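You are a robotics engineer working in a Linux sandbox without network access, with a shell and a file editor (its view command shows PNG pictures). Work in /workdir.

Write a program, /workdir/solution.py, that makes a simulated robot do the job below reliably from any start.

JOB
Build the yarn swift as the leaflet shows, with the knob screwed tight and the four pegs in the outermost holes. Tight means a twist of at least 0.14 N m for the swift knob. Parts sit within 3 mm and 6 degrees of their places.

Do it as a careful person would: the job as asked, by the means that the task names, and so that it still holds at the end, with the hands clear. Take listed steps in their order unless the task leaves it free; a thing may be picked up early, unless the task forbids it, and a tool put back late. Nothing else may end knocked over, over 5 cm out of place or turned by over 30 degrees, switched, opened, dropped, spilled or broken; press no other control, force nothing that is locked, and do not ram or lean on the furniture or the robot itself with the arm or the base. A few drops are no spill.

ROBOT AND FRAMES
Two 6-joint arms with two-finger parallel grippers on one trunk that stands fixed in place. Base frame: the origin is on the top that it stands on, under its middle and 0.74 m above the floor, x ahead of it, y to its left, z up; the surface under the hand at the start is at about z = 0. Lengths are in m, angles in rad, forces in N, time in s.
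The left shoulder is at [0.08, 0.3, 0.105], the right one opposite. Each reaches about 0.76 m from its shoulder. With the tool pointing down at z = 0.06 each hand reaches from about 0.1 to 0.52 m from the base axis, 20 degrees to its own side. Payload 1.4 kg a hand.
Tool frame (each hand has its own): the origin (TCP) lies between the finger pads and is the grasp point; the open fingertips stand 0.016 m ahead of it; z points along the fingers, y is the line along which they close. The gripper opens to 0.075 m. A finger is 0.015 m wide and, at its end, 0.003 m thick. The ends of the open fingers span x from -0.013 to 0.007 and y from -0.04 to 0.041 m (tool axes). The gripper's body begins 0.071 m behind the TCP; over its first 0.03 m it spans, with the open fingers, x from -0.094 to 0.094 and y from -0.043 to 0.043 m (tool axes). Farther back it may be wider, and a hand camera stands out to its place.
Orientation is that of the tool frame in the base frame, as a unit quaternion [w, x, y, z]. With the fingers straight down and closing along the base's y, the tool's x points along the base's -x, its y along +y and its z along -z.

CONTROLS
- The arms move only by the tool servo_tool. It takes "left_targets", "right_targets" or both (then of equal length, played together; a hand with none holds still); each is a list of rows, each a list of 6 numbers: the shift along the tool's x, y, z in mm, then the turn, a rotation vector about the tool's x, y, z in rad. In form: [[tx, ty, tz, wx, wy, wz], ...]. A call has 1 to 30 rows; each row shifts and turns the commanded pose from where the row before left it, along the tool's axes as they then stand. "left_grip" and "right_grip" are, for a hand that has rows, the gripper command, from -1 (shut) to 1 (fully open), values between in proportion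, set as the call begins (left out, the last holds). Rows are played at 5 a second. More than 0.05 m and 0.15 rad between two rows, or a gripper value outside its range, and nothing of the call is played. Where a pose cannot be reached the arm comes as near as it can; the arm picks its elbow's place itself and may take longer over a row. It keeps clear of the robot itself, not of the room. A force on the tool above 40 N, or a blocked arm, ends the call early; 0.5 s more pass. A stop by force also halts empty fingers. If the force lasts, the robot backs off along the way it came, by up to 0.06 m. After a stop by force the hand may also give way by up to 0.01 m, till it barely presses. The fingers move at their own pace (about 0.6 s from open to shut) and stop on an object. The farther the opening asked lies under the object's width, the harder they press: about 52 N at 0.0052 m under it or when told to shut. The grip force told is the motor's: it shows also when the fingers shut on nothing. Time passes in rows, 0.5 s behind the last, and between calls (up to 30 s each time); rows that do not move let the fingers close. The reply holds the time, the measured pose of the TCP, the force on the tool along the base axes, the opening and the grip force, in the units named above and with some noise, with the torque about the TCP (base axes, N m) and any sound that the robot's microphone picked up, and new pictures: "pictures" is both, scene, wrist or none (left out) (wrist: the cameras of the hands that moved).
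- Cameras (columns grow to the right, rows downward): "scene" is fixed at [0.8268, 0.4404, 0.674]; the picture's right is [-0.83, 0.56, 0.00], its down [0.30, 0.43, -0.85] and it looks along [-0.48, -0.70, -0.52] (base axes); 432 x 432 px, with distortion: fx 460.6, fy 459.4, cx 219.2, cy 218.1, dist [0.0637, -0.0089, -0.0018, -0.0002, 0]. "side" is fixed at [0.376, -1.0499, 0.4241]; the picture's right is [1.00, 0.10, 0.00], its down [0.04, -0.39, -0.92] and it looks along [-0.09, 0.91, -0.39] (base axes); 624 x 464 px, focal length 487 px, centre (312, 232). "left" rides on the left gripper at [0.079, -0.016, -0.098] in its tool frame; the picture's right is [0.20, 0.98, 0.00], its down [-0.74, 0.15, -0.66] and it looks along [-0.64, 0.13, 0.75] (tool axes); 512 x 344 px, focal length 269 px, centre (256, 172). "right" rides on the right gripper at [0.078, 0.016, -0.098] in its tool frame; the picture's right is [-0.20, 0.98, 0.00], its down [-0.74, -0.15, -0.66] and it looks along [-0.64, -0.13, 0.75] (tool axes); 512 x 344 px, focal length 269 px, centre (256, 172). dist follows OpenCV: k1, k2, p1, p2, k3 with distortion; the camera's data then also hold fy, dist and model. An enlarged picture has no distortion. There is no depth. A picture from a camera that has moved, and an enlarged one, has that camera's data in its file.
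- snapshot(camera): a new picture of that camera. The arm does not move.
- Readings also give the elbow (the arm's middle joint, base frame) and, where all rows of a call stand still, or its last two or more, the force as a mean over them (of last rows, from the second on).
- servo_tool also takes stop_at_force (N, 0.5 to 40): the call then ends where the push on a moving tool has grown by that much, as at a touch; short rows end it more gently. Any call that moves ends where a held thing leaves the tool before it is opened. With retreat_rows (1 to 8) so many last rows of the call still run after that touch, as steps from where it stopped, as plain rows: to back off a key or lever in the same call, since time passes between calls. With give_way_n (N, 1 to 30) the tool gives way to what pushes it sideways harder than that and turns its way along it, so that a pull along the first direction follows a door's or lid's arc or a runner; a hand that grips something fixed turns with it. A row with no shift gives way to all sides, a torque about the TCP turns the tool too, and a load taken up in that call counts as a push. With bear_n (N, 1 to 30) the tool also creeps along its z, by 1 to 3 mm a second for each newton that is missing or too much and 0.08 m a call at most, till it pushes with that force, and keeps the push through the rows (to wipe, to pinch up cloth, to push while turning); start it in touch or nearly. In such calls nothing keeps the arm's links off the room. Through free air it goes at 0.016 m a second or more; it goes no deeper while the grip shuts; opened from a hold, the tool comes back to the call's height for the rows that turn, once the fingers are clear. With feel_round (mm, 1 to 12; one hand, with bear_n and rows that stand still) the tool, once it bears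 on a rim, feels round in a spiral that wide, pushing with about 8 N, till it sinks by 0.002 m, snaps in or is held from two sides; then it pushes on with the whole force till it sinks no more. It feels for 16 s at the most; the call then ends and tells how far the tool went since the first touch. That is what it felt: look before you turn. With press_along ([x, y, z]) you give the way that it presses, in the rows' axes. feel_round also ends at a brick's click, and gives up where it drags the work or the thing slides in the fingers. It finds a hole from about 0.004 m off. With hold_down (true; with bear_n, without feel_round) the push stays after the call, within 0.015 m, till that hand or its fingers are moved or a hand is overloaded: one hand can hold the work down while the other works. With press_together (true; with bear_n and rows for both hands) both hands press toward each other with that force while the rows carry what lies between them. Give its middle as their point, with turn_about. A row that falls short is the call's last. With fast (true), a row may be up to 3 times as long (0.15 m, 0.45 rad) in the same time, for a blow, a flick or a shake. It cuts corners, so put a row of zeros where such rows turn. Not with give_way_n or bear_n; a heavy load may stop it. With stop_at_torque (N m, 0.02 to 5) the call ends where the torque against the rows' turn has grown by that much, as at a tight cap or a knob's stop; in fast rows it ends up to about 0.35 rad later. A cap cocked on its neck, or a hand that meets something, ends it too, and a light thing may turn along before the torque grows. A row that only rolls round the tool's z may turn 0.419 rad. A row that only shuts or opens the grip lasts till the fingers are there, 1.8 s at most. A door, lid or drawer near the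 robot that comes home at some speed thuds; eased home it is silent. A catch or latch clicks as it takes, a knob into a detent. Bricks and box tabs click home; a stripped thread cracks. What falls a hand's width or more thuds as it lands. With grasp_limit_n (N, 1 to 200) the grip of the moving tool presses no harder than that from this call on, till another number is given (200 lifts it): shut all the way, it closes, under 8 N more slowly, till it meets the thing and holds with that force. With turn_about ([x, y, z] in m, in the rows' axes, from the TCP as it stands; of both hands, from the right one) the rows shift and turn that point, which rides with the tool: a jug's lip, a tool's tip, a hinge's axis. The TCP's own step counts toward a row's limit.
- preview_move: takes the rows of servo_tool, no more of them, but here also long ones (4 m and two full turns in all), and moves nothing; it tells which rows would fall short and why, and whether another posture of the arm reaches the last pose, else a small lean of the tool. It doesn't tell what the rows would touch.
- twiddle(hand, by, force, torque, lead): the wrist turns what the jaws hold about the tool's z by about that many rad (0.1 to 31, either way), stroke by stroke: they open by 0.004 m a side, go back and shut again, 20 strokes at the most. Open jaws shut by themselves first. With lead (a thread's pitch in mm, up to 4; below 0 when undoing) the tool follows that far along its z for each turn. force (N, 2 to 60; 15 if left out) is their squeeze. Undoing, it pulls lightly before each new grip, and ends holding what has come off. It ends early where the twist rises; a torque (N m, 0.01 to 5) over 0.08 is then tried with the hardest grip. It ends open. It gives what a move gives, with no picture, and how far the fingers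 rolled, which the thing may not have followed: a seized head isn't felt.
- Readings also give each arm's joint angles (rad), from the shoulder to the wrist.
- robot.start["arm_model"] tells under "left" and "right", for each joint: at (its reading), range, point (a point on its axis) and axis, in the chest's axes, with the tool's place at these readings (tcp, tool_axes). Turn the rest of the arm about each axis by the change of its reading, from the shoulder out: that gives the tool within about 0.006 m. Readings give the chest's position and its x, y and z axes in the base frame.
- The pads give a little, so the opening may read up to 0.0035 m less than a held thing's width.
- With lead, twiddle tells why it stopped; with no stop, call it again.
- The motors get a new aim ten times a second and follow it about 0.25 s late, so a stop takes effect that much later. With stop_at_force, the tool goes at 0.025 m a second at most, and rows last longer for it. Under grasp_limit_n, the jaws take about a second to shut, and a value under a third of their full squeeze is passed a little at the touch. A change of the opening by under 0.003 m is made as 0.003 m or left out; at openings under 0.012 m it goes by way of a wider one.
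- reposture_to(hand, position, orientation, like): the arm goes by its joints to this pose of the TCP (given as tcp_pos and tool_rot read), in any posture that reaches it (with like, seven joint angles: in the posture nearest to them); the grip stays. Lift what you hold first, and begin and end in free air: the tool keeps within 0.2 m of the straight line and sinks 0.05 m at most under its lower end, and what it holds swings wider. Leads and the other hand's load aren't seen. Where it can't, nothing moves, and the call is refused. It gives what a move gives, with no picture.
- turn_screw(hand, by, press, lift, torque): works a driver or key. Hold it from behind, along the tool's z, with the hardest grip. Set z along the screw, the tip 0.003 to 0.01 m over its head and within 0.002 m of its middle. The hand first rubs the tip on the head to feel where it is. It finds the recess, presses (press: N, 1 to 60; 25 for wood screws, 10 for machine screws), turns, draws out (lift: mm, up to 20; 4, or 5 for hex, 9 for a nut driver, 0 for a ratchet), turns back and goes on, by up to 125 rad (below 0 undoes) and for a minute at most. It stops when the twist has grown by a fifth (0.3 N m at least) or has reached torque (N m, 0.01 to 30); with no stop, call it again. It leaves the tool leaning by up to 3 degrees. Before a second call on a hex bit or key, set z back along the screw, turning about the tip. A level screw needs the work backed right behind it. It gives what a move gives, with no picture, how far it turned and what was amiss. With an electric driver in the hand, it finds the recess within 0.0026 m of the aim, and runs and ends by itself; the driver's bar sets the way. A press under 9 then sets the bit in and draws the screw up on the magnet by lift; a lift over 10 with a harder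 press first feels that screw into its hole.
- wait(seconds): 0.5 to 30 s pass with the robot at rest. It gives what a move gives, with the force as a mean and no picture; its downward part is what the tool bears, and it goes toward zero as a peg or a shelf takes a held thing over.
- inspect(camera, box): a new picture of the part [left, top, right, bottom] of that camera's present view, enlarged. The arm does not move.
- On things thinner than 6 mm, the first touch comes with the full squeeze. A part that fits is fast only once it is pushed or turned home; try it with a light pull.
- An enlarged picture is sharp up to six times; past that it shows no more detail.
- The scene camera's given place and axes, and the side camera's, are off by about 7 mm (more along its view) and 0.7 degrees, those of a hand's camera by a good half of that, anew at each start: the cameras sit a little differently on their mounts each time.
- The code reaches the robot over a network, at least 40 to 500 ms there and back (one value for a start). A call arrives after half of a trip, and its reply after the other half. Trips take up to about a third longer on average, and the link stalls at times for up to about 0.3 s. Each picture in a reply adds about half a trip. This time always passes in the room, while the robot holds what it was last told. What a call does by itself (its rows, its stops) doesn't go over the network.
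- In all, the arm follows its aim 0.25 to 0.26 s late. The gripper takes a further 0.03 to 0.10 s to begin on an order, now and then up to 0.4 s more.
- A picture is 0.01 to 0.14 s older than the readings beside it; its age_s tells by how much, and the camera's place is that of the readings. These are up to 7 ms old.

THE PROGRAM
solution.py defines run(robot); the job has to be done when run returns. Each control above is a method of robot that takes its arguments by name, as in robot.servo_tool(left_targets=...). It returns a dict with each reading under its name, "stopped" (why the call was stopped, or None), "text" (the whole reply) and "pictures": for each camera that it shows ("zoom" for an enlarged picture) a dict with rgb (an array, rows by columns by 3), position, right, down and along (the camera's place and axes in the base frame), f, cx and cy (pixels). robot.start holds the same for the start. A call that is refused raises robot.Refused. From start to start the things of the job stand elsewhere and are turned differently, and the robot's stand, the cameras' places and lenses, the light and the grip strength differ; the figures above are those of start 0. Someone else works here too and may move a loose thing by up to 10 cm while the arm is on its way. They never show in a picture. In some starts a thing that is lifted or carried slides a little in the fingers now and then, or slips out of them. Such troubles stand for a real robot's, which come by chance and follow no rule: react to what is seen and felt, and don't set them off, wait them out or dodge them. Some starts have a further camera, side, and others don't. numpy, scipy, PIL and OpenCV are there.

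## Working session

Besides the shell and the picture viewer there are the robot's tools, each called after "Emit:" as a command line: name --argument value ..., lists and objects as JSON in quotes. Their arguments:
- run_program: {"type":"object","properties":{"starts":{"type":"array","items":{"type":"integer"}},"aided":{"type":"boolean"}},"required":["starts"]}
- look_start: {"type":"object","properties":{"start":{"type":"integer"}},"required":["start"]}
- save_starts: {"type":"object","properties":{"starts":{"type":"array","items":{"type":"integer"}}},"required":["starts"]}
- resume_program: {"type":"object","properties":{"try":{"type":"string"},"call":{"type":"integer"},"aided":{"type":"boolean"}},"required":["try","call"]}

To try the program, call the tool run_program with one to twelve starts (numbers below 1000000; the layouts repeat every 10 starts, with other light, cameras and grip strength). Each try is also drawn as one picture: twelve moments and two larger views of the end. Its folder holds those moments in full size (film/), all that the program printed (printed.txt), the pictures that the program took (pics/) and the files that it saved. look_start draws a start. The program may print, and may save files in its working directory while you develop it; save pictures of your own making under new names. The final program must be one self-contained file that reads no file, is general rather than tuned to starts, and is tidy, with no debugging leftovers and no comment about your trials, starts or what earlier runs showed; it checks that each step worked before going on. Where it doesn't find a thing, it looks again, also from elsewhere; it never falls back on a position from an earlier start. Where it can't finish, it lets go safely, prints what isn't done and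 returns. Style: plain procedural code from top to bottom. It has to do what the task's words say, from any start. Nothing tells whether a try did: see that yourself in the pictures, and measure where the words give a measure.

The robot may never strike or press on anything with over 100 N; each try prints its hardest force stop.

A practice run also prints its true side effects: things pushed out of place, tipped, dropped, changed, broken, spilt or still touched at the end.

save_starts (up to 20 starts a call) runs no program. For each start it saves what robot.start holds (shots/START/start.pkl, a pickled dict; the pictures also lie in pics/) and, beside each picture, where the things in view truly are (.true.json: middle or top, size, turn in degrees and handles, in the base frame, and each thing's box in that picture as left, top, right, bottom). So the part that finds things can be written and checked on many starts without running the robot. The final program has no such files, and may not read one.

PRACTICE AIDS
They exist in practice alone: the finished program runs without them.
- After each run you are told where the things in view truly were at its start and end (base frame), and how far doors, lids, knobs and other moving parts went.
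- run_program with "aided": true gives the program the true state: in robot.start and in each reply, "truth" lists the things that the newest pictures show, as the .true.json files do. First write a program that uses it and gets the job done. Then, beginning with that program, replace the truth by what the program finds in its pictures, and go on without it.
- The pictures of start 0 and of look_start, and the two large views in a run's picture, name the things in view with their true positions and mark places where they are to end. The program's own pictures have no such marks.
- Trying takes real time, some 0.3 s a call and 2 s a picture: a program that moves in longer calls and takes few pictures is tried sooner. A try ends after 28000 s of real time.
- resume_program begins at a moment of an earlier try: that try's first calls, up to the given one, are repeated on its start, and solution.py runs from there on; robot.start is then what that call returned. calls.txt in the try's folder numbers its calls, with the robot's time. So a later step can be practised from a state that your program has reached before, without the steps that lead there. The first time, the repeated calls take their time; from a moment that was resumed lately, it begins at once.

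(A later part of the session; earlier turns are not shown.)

View /workdir/pics/a.png

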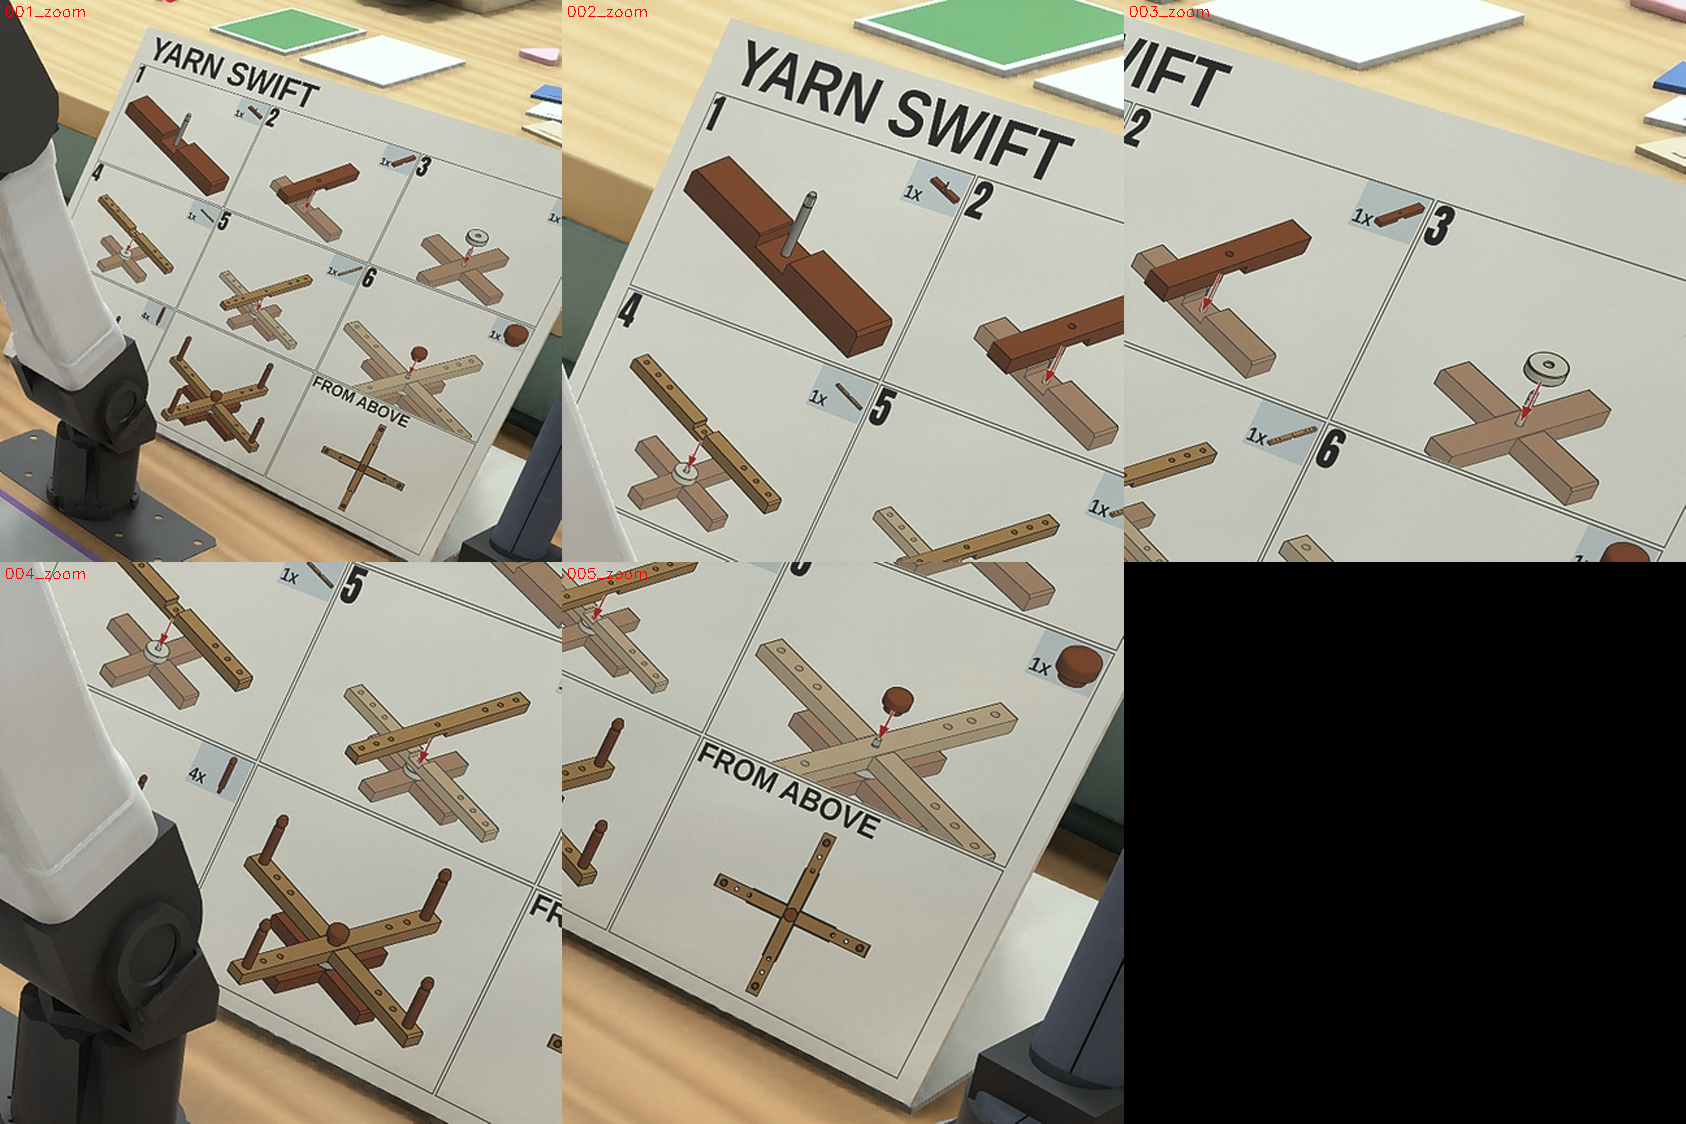

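View /workdir/pics/b.png

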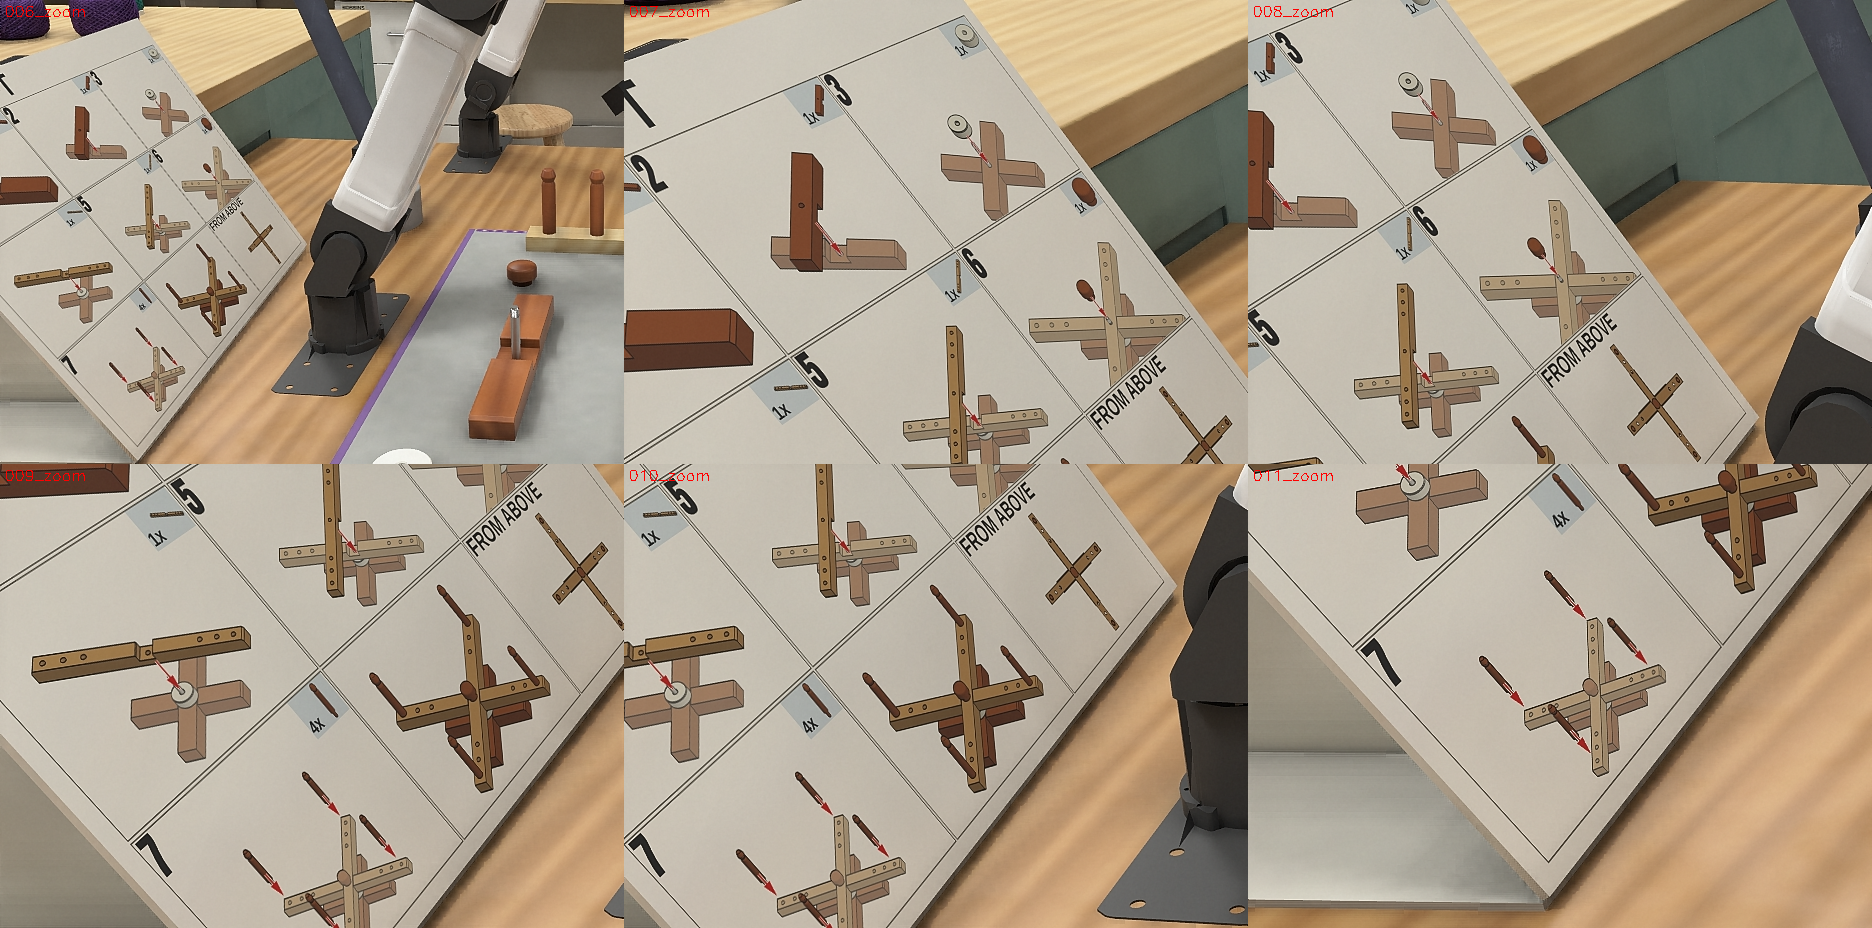

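View /workdir/pics/c.png

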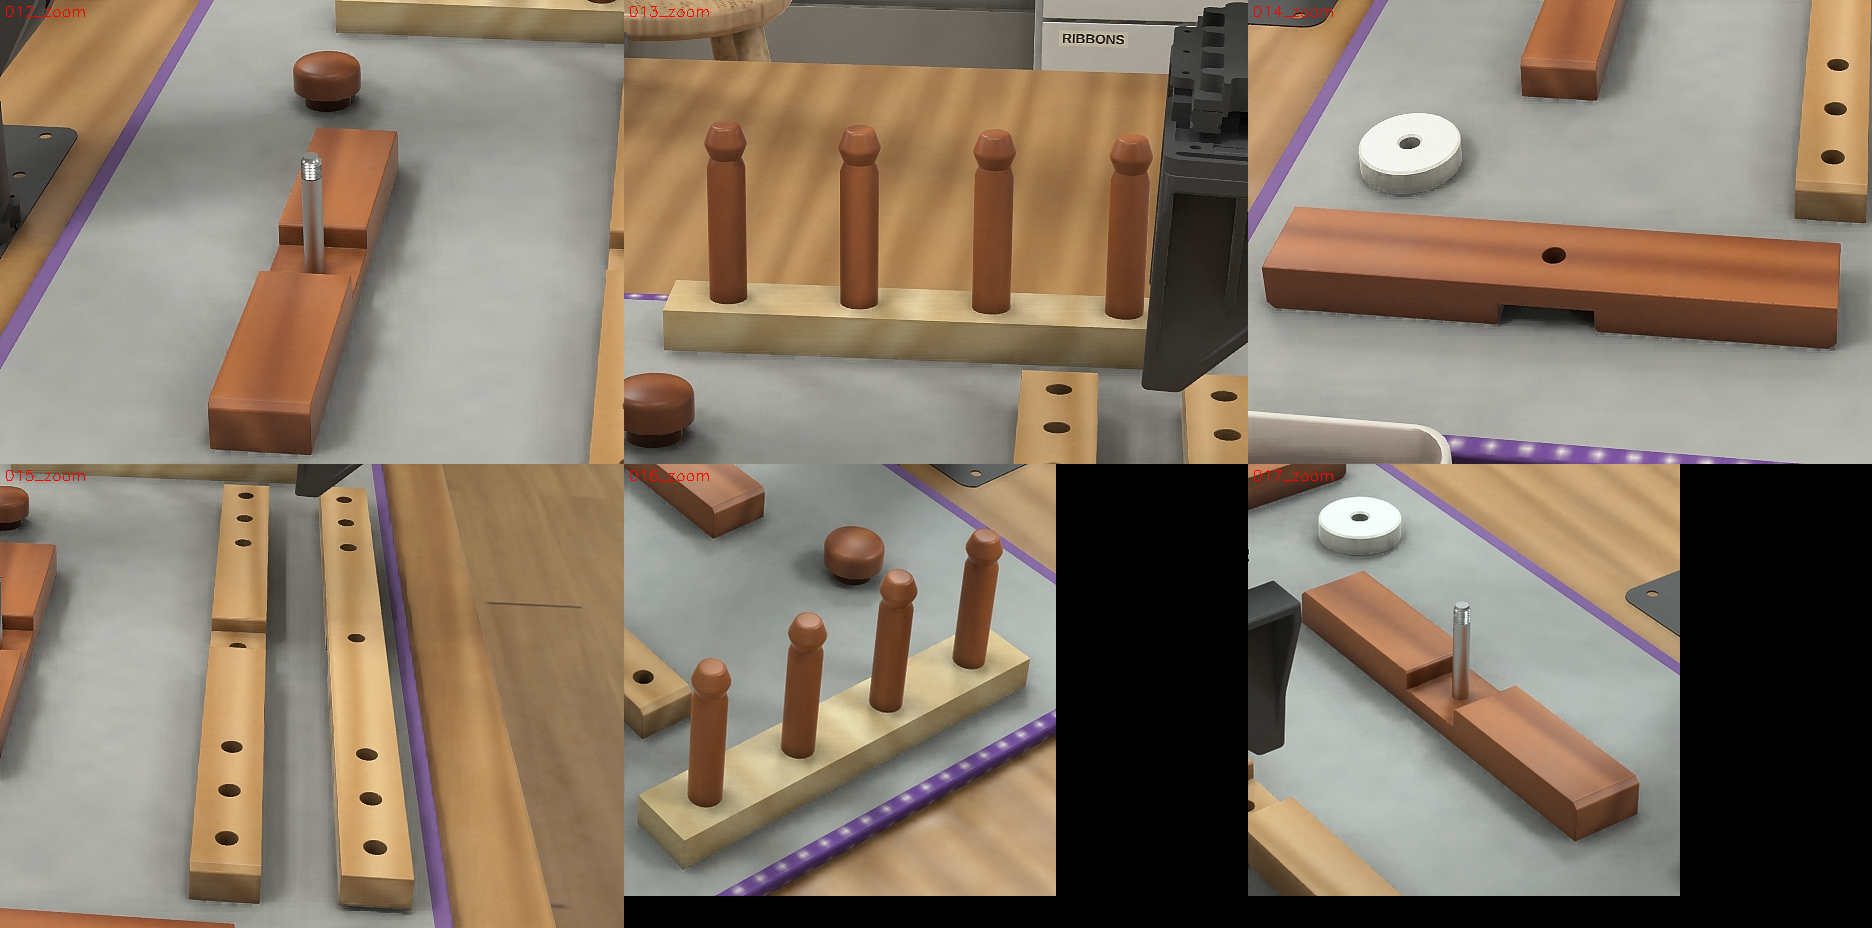

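View /workdir/runs/003_start0/film.png

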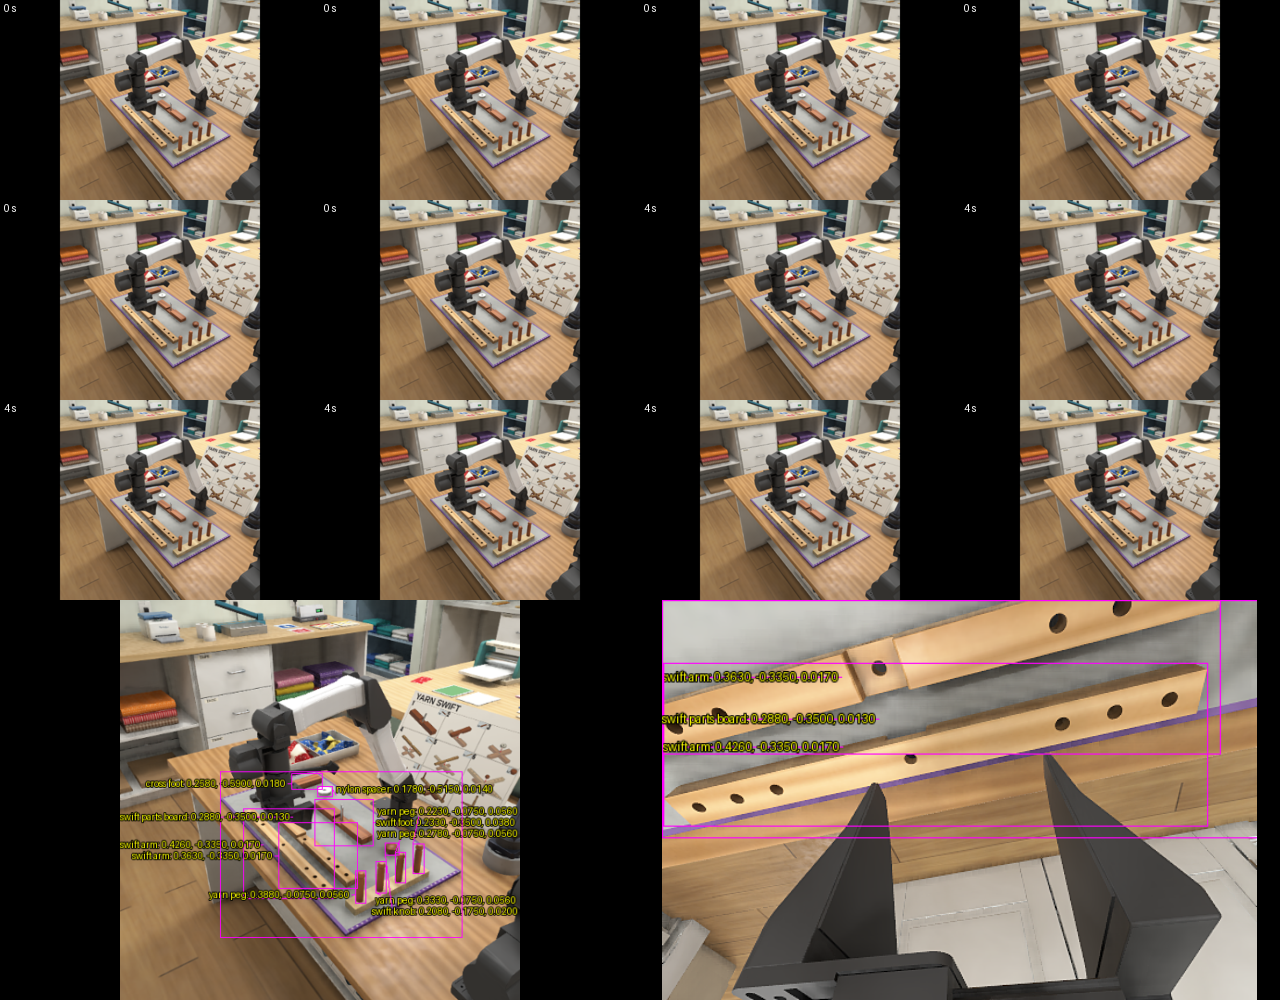

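```bash
cd /workdir; cat > kin.py <<'E'
import pickle,numpy as np
from scipy.spatial.transform import Rotation as Rot
from scipy.optimize import least_squares
st=pickle.load(open('/workdir/shots/0/start.pkl','rb'))
def fk(q,hand='right',frames=False):
    m=st['arm_model'][hand]
    T=np.eye(4); pts=[]
    for i in range(7):
        a=np.array(m['axis'][i]); p=np.array(m['point'][i])
        pts.append(T[:3,:3]@p+T[:3,3]+[0,0,0.105])
        if not a.any(): continue
        R=Rot.from_rotvec(a/np.linalg.norm(a)*(q[i]-m['at'][i])).as_matrix()
        S=np.eye(4);S[:3,:3]=R;S[:3,3]=p-R@p
        T=T@S
    E=np.eye(4);E[:3,:3]=Rot.from_matrix(np.array(m['tool_axes']).T).as_matrix();E[:3,3]=m['tcp']
    T=T@E;T[2,3]+=0.105
    return (T,pts) if frames else T
def ik(T,hand='right',q0=None):
    m=st['arm_model'][hand]; rg=np.array(m['range']); idx=[0,1,3,4,5,6]
    q=np.array(m['at'] if q0 is None else q0,float)
    def f(x):
        qq=q.copy();qq[idx]=x;F=fk(qq,hand)
        return np.r_[F[:3,3]-T[:3,3],0.2*Rot.from_matrix(F[:3,:3]@T[:3,:3].T).as_rotvec()]
    r=least_squares(f,q[idx],bounds=(rg[idx,0],rg[idx,1]))
    q[idx]=r.x
    return q,np.linalg.norm(r.fun)
if __name__=='__main__':
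    for z in (0.02,0.06,0.1,0.12,0.14,0.16,0.18):
        ok=[]
        for r in np.arange(0.06,0.55,0.01):
            T=np.eye(4);T[:3,:3]=np.diag([-1,1,-1]);T[:3,3]=[0.06+r,-0.3,z]
            q,e=ik(T)
            if e<1e-4: ok.append(round(r,2))
        print(z,ok[:1],ok[-1:])
    for s in range(20):
        S=pickle.load(open(f'shots/{s}/start.pkl','rb'))
        print(s,[(c,p['rgb'].shape[:2],p['f'],p['cx'],p.get('dist')) for c,p in S['pictures'].items() if c in('right','scene')])
E
python3 kin.py
python3 - <<'E'
import pickle,numpy as np,cv2
ims=[]
for s in range(20):
    st=pickle.load(open(f'/workdir/shots/{s}/start.pkl','rb'))
    im=st['pictures']['right']['rgb'][:,:,::-1].copy()
    im=cv2.resize(im,(384,258),interpolation=cv2.INTER_AREA)
    cv2.putText(im,str(s),(5,20),0,0.7,(0,0,255),2)
    ims.append(im)
cv2.imwrite('/workdir/pics/a.png',np.vstack([np.hstack(ims[i:i+4]) for i in range(0,20,4)]))
E
cat > solution.py <<'E'
import numpy as np
from scipy.spatial.transform import Rotation as Rot
def pose(r):
    q=r['right_tool_rot'];return np.array(r['right_tcp_pos']),Rot.from_quat([q[1],q[2],q[3],q[0]]).as_matrix()
def show(tag,r):
    p,R=pose(r)
    print(tag,r['clock'],np.round(p*1000,1),np.round(np.degrees(Rot.from_matrix(R@np.diag([-1,1,-1])).as_rotvec()),2),r['right_ft_force'],r['right_torque'],r['right_joint angles'],r['stopped'])
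def run(robot):
    show('start',robot.start)
    Z=[0]*6
    r=robot.servo_tool(right_targets=[Z]*2);show('still',r);print(r['text']);print(r.keys())
    r=robot.servo_tool(right_targets=[Z]*2);show('still',r)
    r=robot.servo_tool(right_targets=[[40,0,0,0,0,0]]*4);show('x-160',r)
    r=robot.wait(seconds=1);show('wait',r)
    r=robot.wait(seconds=3);show('wait',r)
    r=robot.servo_tool(right_targets=[Z]*2);show('still',r)
    for ax in range(3):
        for sg in (1,-1):
            for k in range(8):
                row=[0]*6;row[ax]=sg*1.0
                r=robot.servo_tool(right_targets=[row]);show(f'ax{ax} {sg}',r)
    for sg in (1,-1):
        for k in range(5):
            r=robot.servo_tool(right_targets=[[0,0,0,0,0,sg*0.005]]);show(f'roll {sg}',r)
    r=robot.preview_move(right_targets=[[100,0,0,0,0,0],[30,0,0,0,0,0],[30,0,0,0,0,0],[0,0,-100,0,0,0]]);print(r)
E
```

```text
0.02 [np.float64(0.06)] [np.float64(0.46)]
0.06 [np.float64(0.06)] [np.float64(0.44)]
0.1 [np.float64(0.06)] [np.float64(0.41)]
0.12 [np.float64(0.06)] [np.float64(0.39)]
0.14 [np.float64(0.09)] [np.float64(0.36)]
0.16 [np.float64(0.13)] [np.float64(0.32)]
0.18 [np.float64(0.22)] [np.float64(0.23)]
0 [('scene', (432, 432), 460.6, 219.2, array([ 0.0637, -0.0089, -0.0018, -0.0002,  0.    ])), ('right', (344, 512), 268.8, 256.0, None)]
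1 [('scene', (432, 432), 577.2, 219.2, array([ 0.0637, -0.0089, -0.0018, -0.0002,  0.    ])), ('right', (344, 512), 268.8, 256.0, None)]
2 [('scene', (432, 432), 577.2, 219.2, array([ 0.0637, -0.0089, -0.0018, -0.0002,  0.    ])), ('right', (344, 512), 268.8, 256.0, None)]
3 [('scene', (432, 432), 419.5, 219.2, array([ 0.0637, -0.0089, -0.0018, -0.0002,  0.    ])), ('right', (344, 512), 268.8, 256.0, None)]
4 [('scene', (432, 432), 577.2, 219.2, array([ 0.0637, -0.0089, -0.0018, -0.0002,  0.    ])), ('right', (344, 512), 268.8, 256.0, None)]
5 [('scene', (432, 432), 445.9, 219.2, array([ 0.0637, -0.0089, -0.0018, -0.0002,  0.    ])), ('right', (344, 512), 268.8, 256.0, None)]
6 [('scene', (432, 432), 433.0, 219.2, array([ 0.0637, -0.0089, -0.0018, -0.0002,  0.    ])), ('right', (344, 512), 268.8, 256.0, None)]
7 [('scene', (432, 432), 461.6, 219.2, array([ 0.0637, -0.0089, -0.0018, -0.0002,  0.    ])), ('right', (344, 512), 268.8, 256.0, None)]
8 [('scene', (432, 432), 434.7, 219.2, array([ 0.0637, -0.0089, -0.0018, -0.0002,  0.    ])), ('right', (344, 512), 268.8, 256.0, None)]
9 [('scene', (432, 432), 328.9, 219.2, array([ 0.0637, -0.0089, -0.0018, -0.0002,  0.    ])), ('right', (344, 512), 268.8, 256.0, None)]
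10 [('scene', (432, 432), 335.5, 219.2, array([ 0.0637, -0.0089, -0.0018, -0.0002,  0.    ])), ('right', (344, 512), 268.8, 256.0, None)]
11 [('scene', (432, 432), 435.0, 219.2, array([ 0.0637, -0.0089, -0.0018, -0.0002,  0.    ])), ('right', (344, 512), 268.8, 256.0, None)]
12 [('scene', (432, 432), 434.3, 219.2, array([ 0.0637, -0.0089, -0.0018, -0.0002,  0.    ])), ('right', (344, 512), 268.8, 256.0, None)]
13 [('scene', (432, 432), 452.2, 219.2, array([ 0.0637, -0.0089, -0.0018, -0.0002,  0.    ])), ('right', (344, 512), 268.8, 256.0, None)]
14 [('scene', (432, 432), 327.6, 219.2, array([ 0.0637, -0.0089, -0.0018, -0.0002,  0.    ])), ('right', (344, 512), 268.8, 256.0, None)]
15 [('scene', (432, 432), 577.2, 219.2, array([ 0.0637, -0.0089, -0.0018, -0.0002,  0.    ])), ('right', (344, 512), 268.8, 256.0, None)]
16 [('scene', (432, 432), 433.9, 219.2, array([ 0.0637, -0.0089, -0.0018, -0.0002,  0.    ])), ('right', (344, 512), 268.8, 256.0, None)]
17 [('scene', (432, 432), 320.2, 219.2, array([ 0.0637, -0.0089, -0.0018, -0.0002,  0.    ])), ('right', (344, 512), 268.8, 256.0, None)]
18 [('scene', (432, 432), 438.3, 219.2, array([ 0.0637, -0.0089, -0.0018, -0.0002,  0.    ])), ('right', (344, 512), 268.8, 256.0, None)]
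19 [('scene', (432, 432), 336.2, 219.2, array([ 0.0637, -0.0089, -0.0018, -0.0002,  0.    ])), ('right', (344, 512), 268.8, 256.0, None)]
```

View /workdir/pics/a.png

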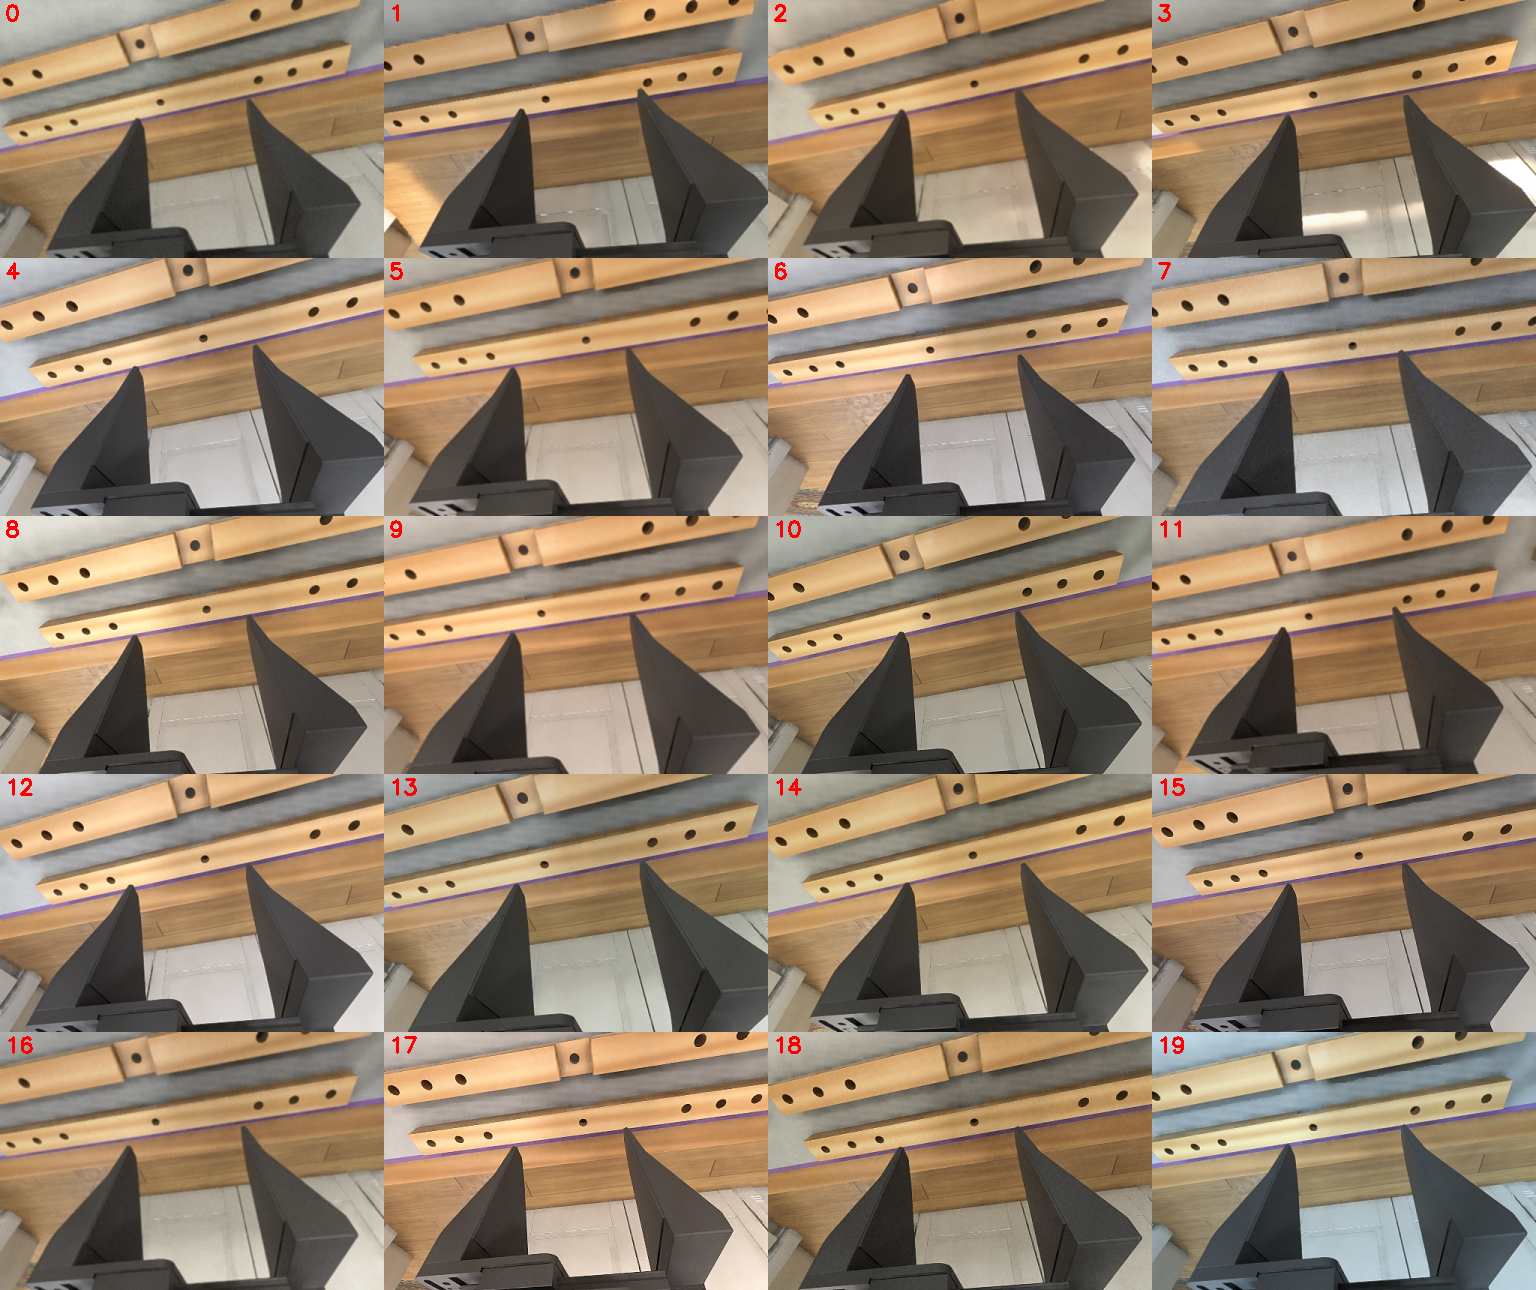

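Emit:
run_program --starts '[0]'

```text
start 0: the program ran to its end; ended at 62 s after 65 calls; force stops 0; side effects: none; picture: runs/004_start0/film.png
truly, at the start (base frame, m): swift foot middle [0.233, -0.35, 0.038], turned 90.0 degrees; cross foot middle [0.258, -0.59, 0.018], turned -180.0 degrees; nylon spacer middle [0.178, -0.515, 0.014], turned -90.0 degrees; swift arm middle [0.363, -0.335, 0.017], turned 90.0 degrees; swift arm middle [0.426, -0.335, 0.017], turned 90.0 degrees; yarn peg middle [0.388, -0.075, 0.056], turned -90.0 degrees; yarn peg middle [0.333, -0.075, 0.056], turned -90.0 degrees; yarn peg middle [0.278, -0.075, 0.056], turned -90.0 degrees; yarn peg middle [0.223, -0.075, 0.056], turned -90.0 degrees; swift knob middle [0.208, -0.175, 0.02], turned -90.0 degrees; swift parts board middle [0.288, -0.35, 0.013], turned 90.0 degrees
truly, at the end (base frame, m): swift foot middle [0.233, -0.35, 0.038], turned 90.0 degrees; cross foot middle [0.258, -0.59, 0.018], turned -180.0 degrees; nylon spacer middle [0.178, -0.515, 0.014], turned -90.0 degrees; swift arm middle [0.363, -0.335, 0.017], turned 90.0 degrees; swift arm middle [0.426, -0.335, 0.017], turned 90.0 degrees; yarn peg middle [0.388, -0.075, 0.056], turned -90.0 degrees; yarn peg middle [0.333, -0.075, 0.056], turned -90.0 degrees; yarn peg middle [0.278, -0.075, 0.056], turned -90.0 degrees; yarn peg middle [0.223, -0.075, 0.056], turned -90.0 degrees; swift knob middle [0.208, -0.175, 0.02], turned -90.0 degrees; swift parts board middle [0.288, -0.35, 0.013], turned 90.0 degrees; yarn swift leaflet middle [-0.141, -0.308, 0.133], turned 95.0 degrees
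 [0.026, -0.182, 0.0, 2.002, 1.33, 1.559, 0.035] None
ax2 -1 49.9 [ 238.2 -291.9  122.3] [ 0.57  0.57 -0.46] [-2.5, -0.3, 0.2] [0.01, -0.04, -0.06] [0.026, -0.182, 0.0, 2.002, 1.33, 1.559, 0.035] None
ax2 -1 50.8 [ 237.6 -292.   122.6] [ 0.57  0.8  -0.46] [-1.6, 1.1, -1.3] [-0.04, -0.03, -0.05] [0.026, -0.182, 0.0, 2.002, 1.333, 1.559, 0.035] None
ax2 -1 51.7 [ 236.5 -291.9  122.9] [ 0.57  1.03 -0.46] [-2.3, 0.6, -2.3] [0.04, -0.04, -0.01] [0.026, -0.182, 0.0, 2.002, 1.337, 1.559, 0.035] None
ax2 -1 52.6 [ 235.7 -291.9  123.2] [ 0.57  1.15 -0.57] [-2.9, 0.9, -2.1] [-0.05, -0.05, -0.03] [0.026, -0.182, 0.0, 2.0, 1.342, 1.559, 0.035] None
roll 1 53.5 [ 235.6 -292.   123.3] [ 0.57  1.15 -0.57] [-3.1, 1.3, -2.2] [0.0, -0.02, -0.04] [0.026, -0.182, 0.0, 2.0, 1.342, 1.559, 0.035] None
roll 1 54.4 [ 235.7 -292.3  123.4] [ 0.57  1.15 -0.69] [-3.6, 0.7, -2.3] [-0.02, -0.05, -0.03] [0.024, -0.182, 0.0, 2.0, 1.342, 1.559, 0.035] None
roll 1 55.3 [ 235.8 -292.3  123.4] [ 0.57  1.15 -0.69] [-2.7, 1.4, -2.8] [0.02, -0.02, -0.01] [0.024, -0.18, 0.0, 2.0, 1.342, 1.559, 0.035] None
roll 1 56.2 [ 235.3 -292.3  123.6] [ 0.57  1.26 -0.69] [-3.5, 0.8, -2.1] [0.0, -0.04, 0.0] [0.024, -0.182, 0.0, 1.998, 1.346, 1.559, 0.037] None
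roll 1 57.1 [ 235.4 -292.4  123.7] [ 0.57  1.26 -0.8 ] [-3.5, 1.4, -2.3] [0.02, -0.03, 0.05] [0.023, -0.18, 0.0, 1.998, 1.346, 1.559, 0.037] None
roll -1 57.9 [ 235.5 -292.4  123.7] [ 0.57  1.26 -0.8 ] [-3.5, 1.1, -3.1] [0.03, -0.05, 0.05] [0.023, -0.18, 0.0, 1.998, 1.346, 1.559, 0.037] None
roll -1 58.8 [ 235.7 -292.2  123.9] [ 0.57  1.26 -0.69] [-3.0, 0.1, -2.0] [0.0, -0.05, 0.02] [0.024, -0.18, 0.0, 1.997, 1.346, 1.559, 0.037] None
roll -1 59.7 [ 235.7 -292.3  124. ] [ 0.57  1.26 -0.69] [-1.9, 0.4, -2.1] [0.03, 0.0, -0.05] [0.023, -0.18, 0.0, 1.997, 1.346, 1.559, 0.035] None
roll -1 60.5 [ 235.8 -292.3  124. ] [ 0.57  1.26 -0.69] [-1.9, 0.8, -2.5] [0.03, -0.05, -0.02] [0.023, -0.18, 0.0, 1.997, 1.346, 1.559, 0.035] None
roll -1 61.5 [ 235.8 -292.4  124.1] [ 0.57  1.15 -0.57] [-2.5, 0.6, -2.9] [0.06, -0.06, -0.07] [0.023, -0.18, 0.0, 1.997, 1.346, 1.559, 0.035] None
{'stopped': None, 'text': 'right hand would fall short: row 2, 3, 4 (row 2: joint 4 at its end (1 is at the shoulder); short by 0.02 m and 0.0 rad; no clear posture reaches the last pose from here)', 'right hand would fall short': 'row 2, 3, 4 (row 2: joint 4 at its end (1 is at the shoulder); short by 0.02 m and 0.0 rad; no clear posture reaches the last pose from here)', 'pictures': {}}
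```

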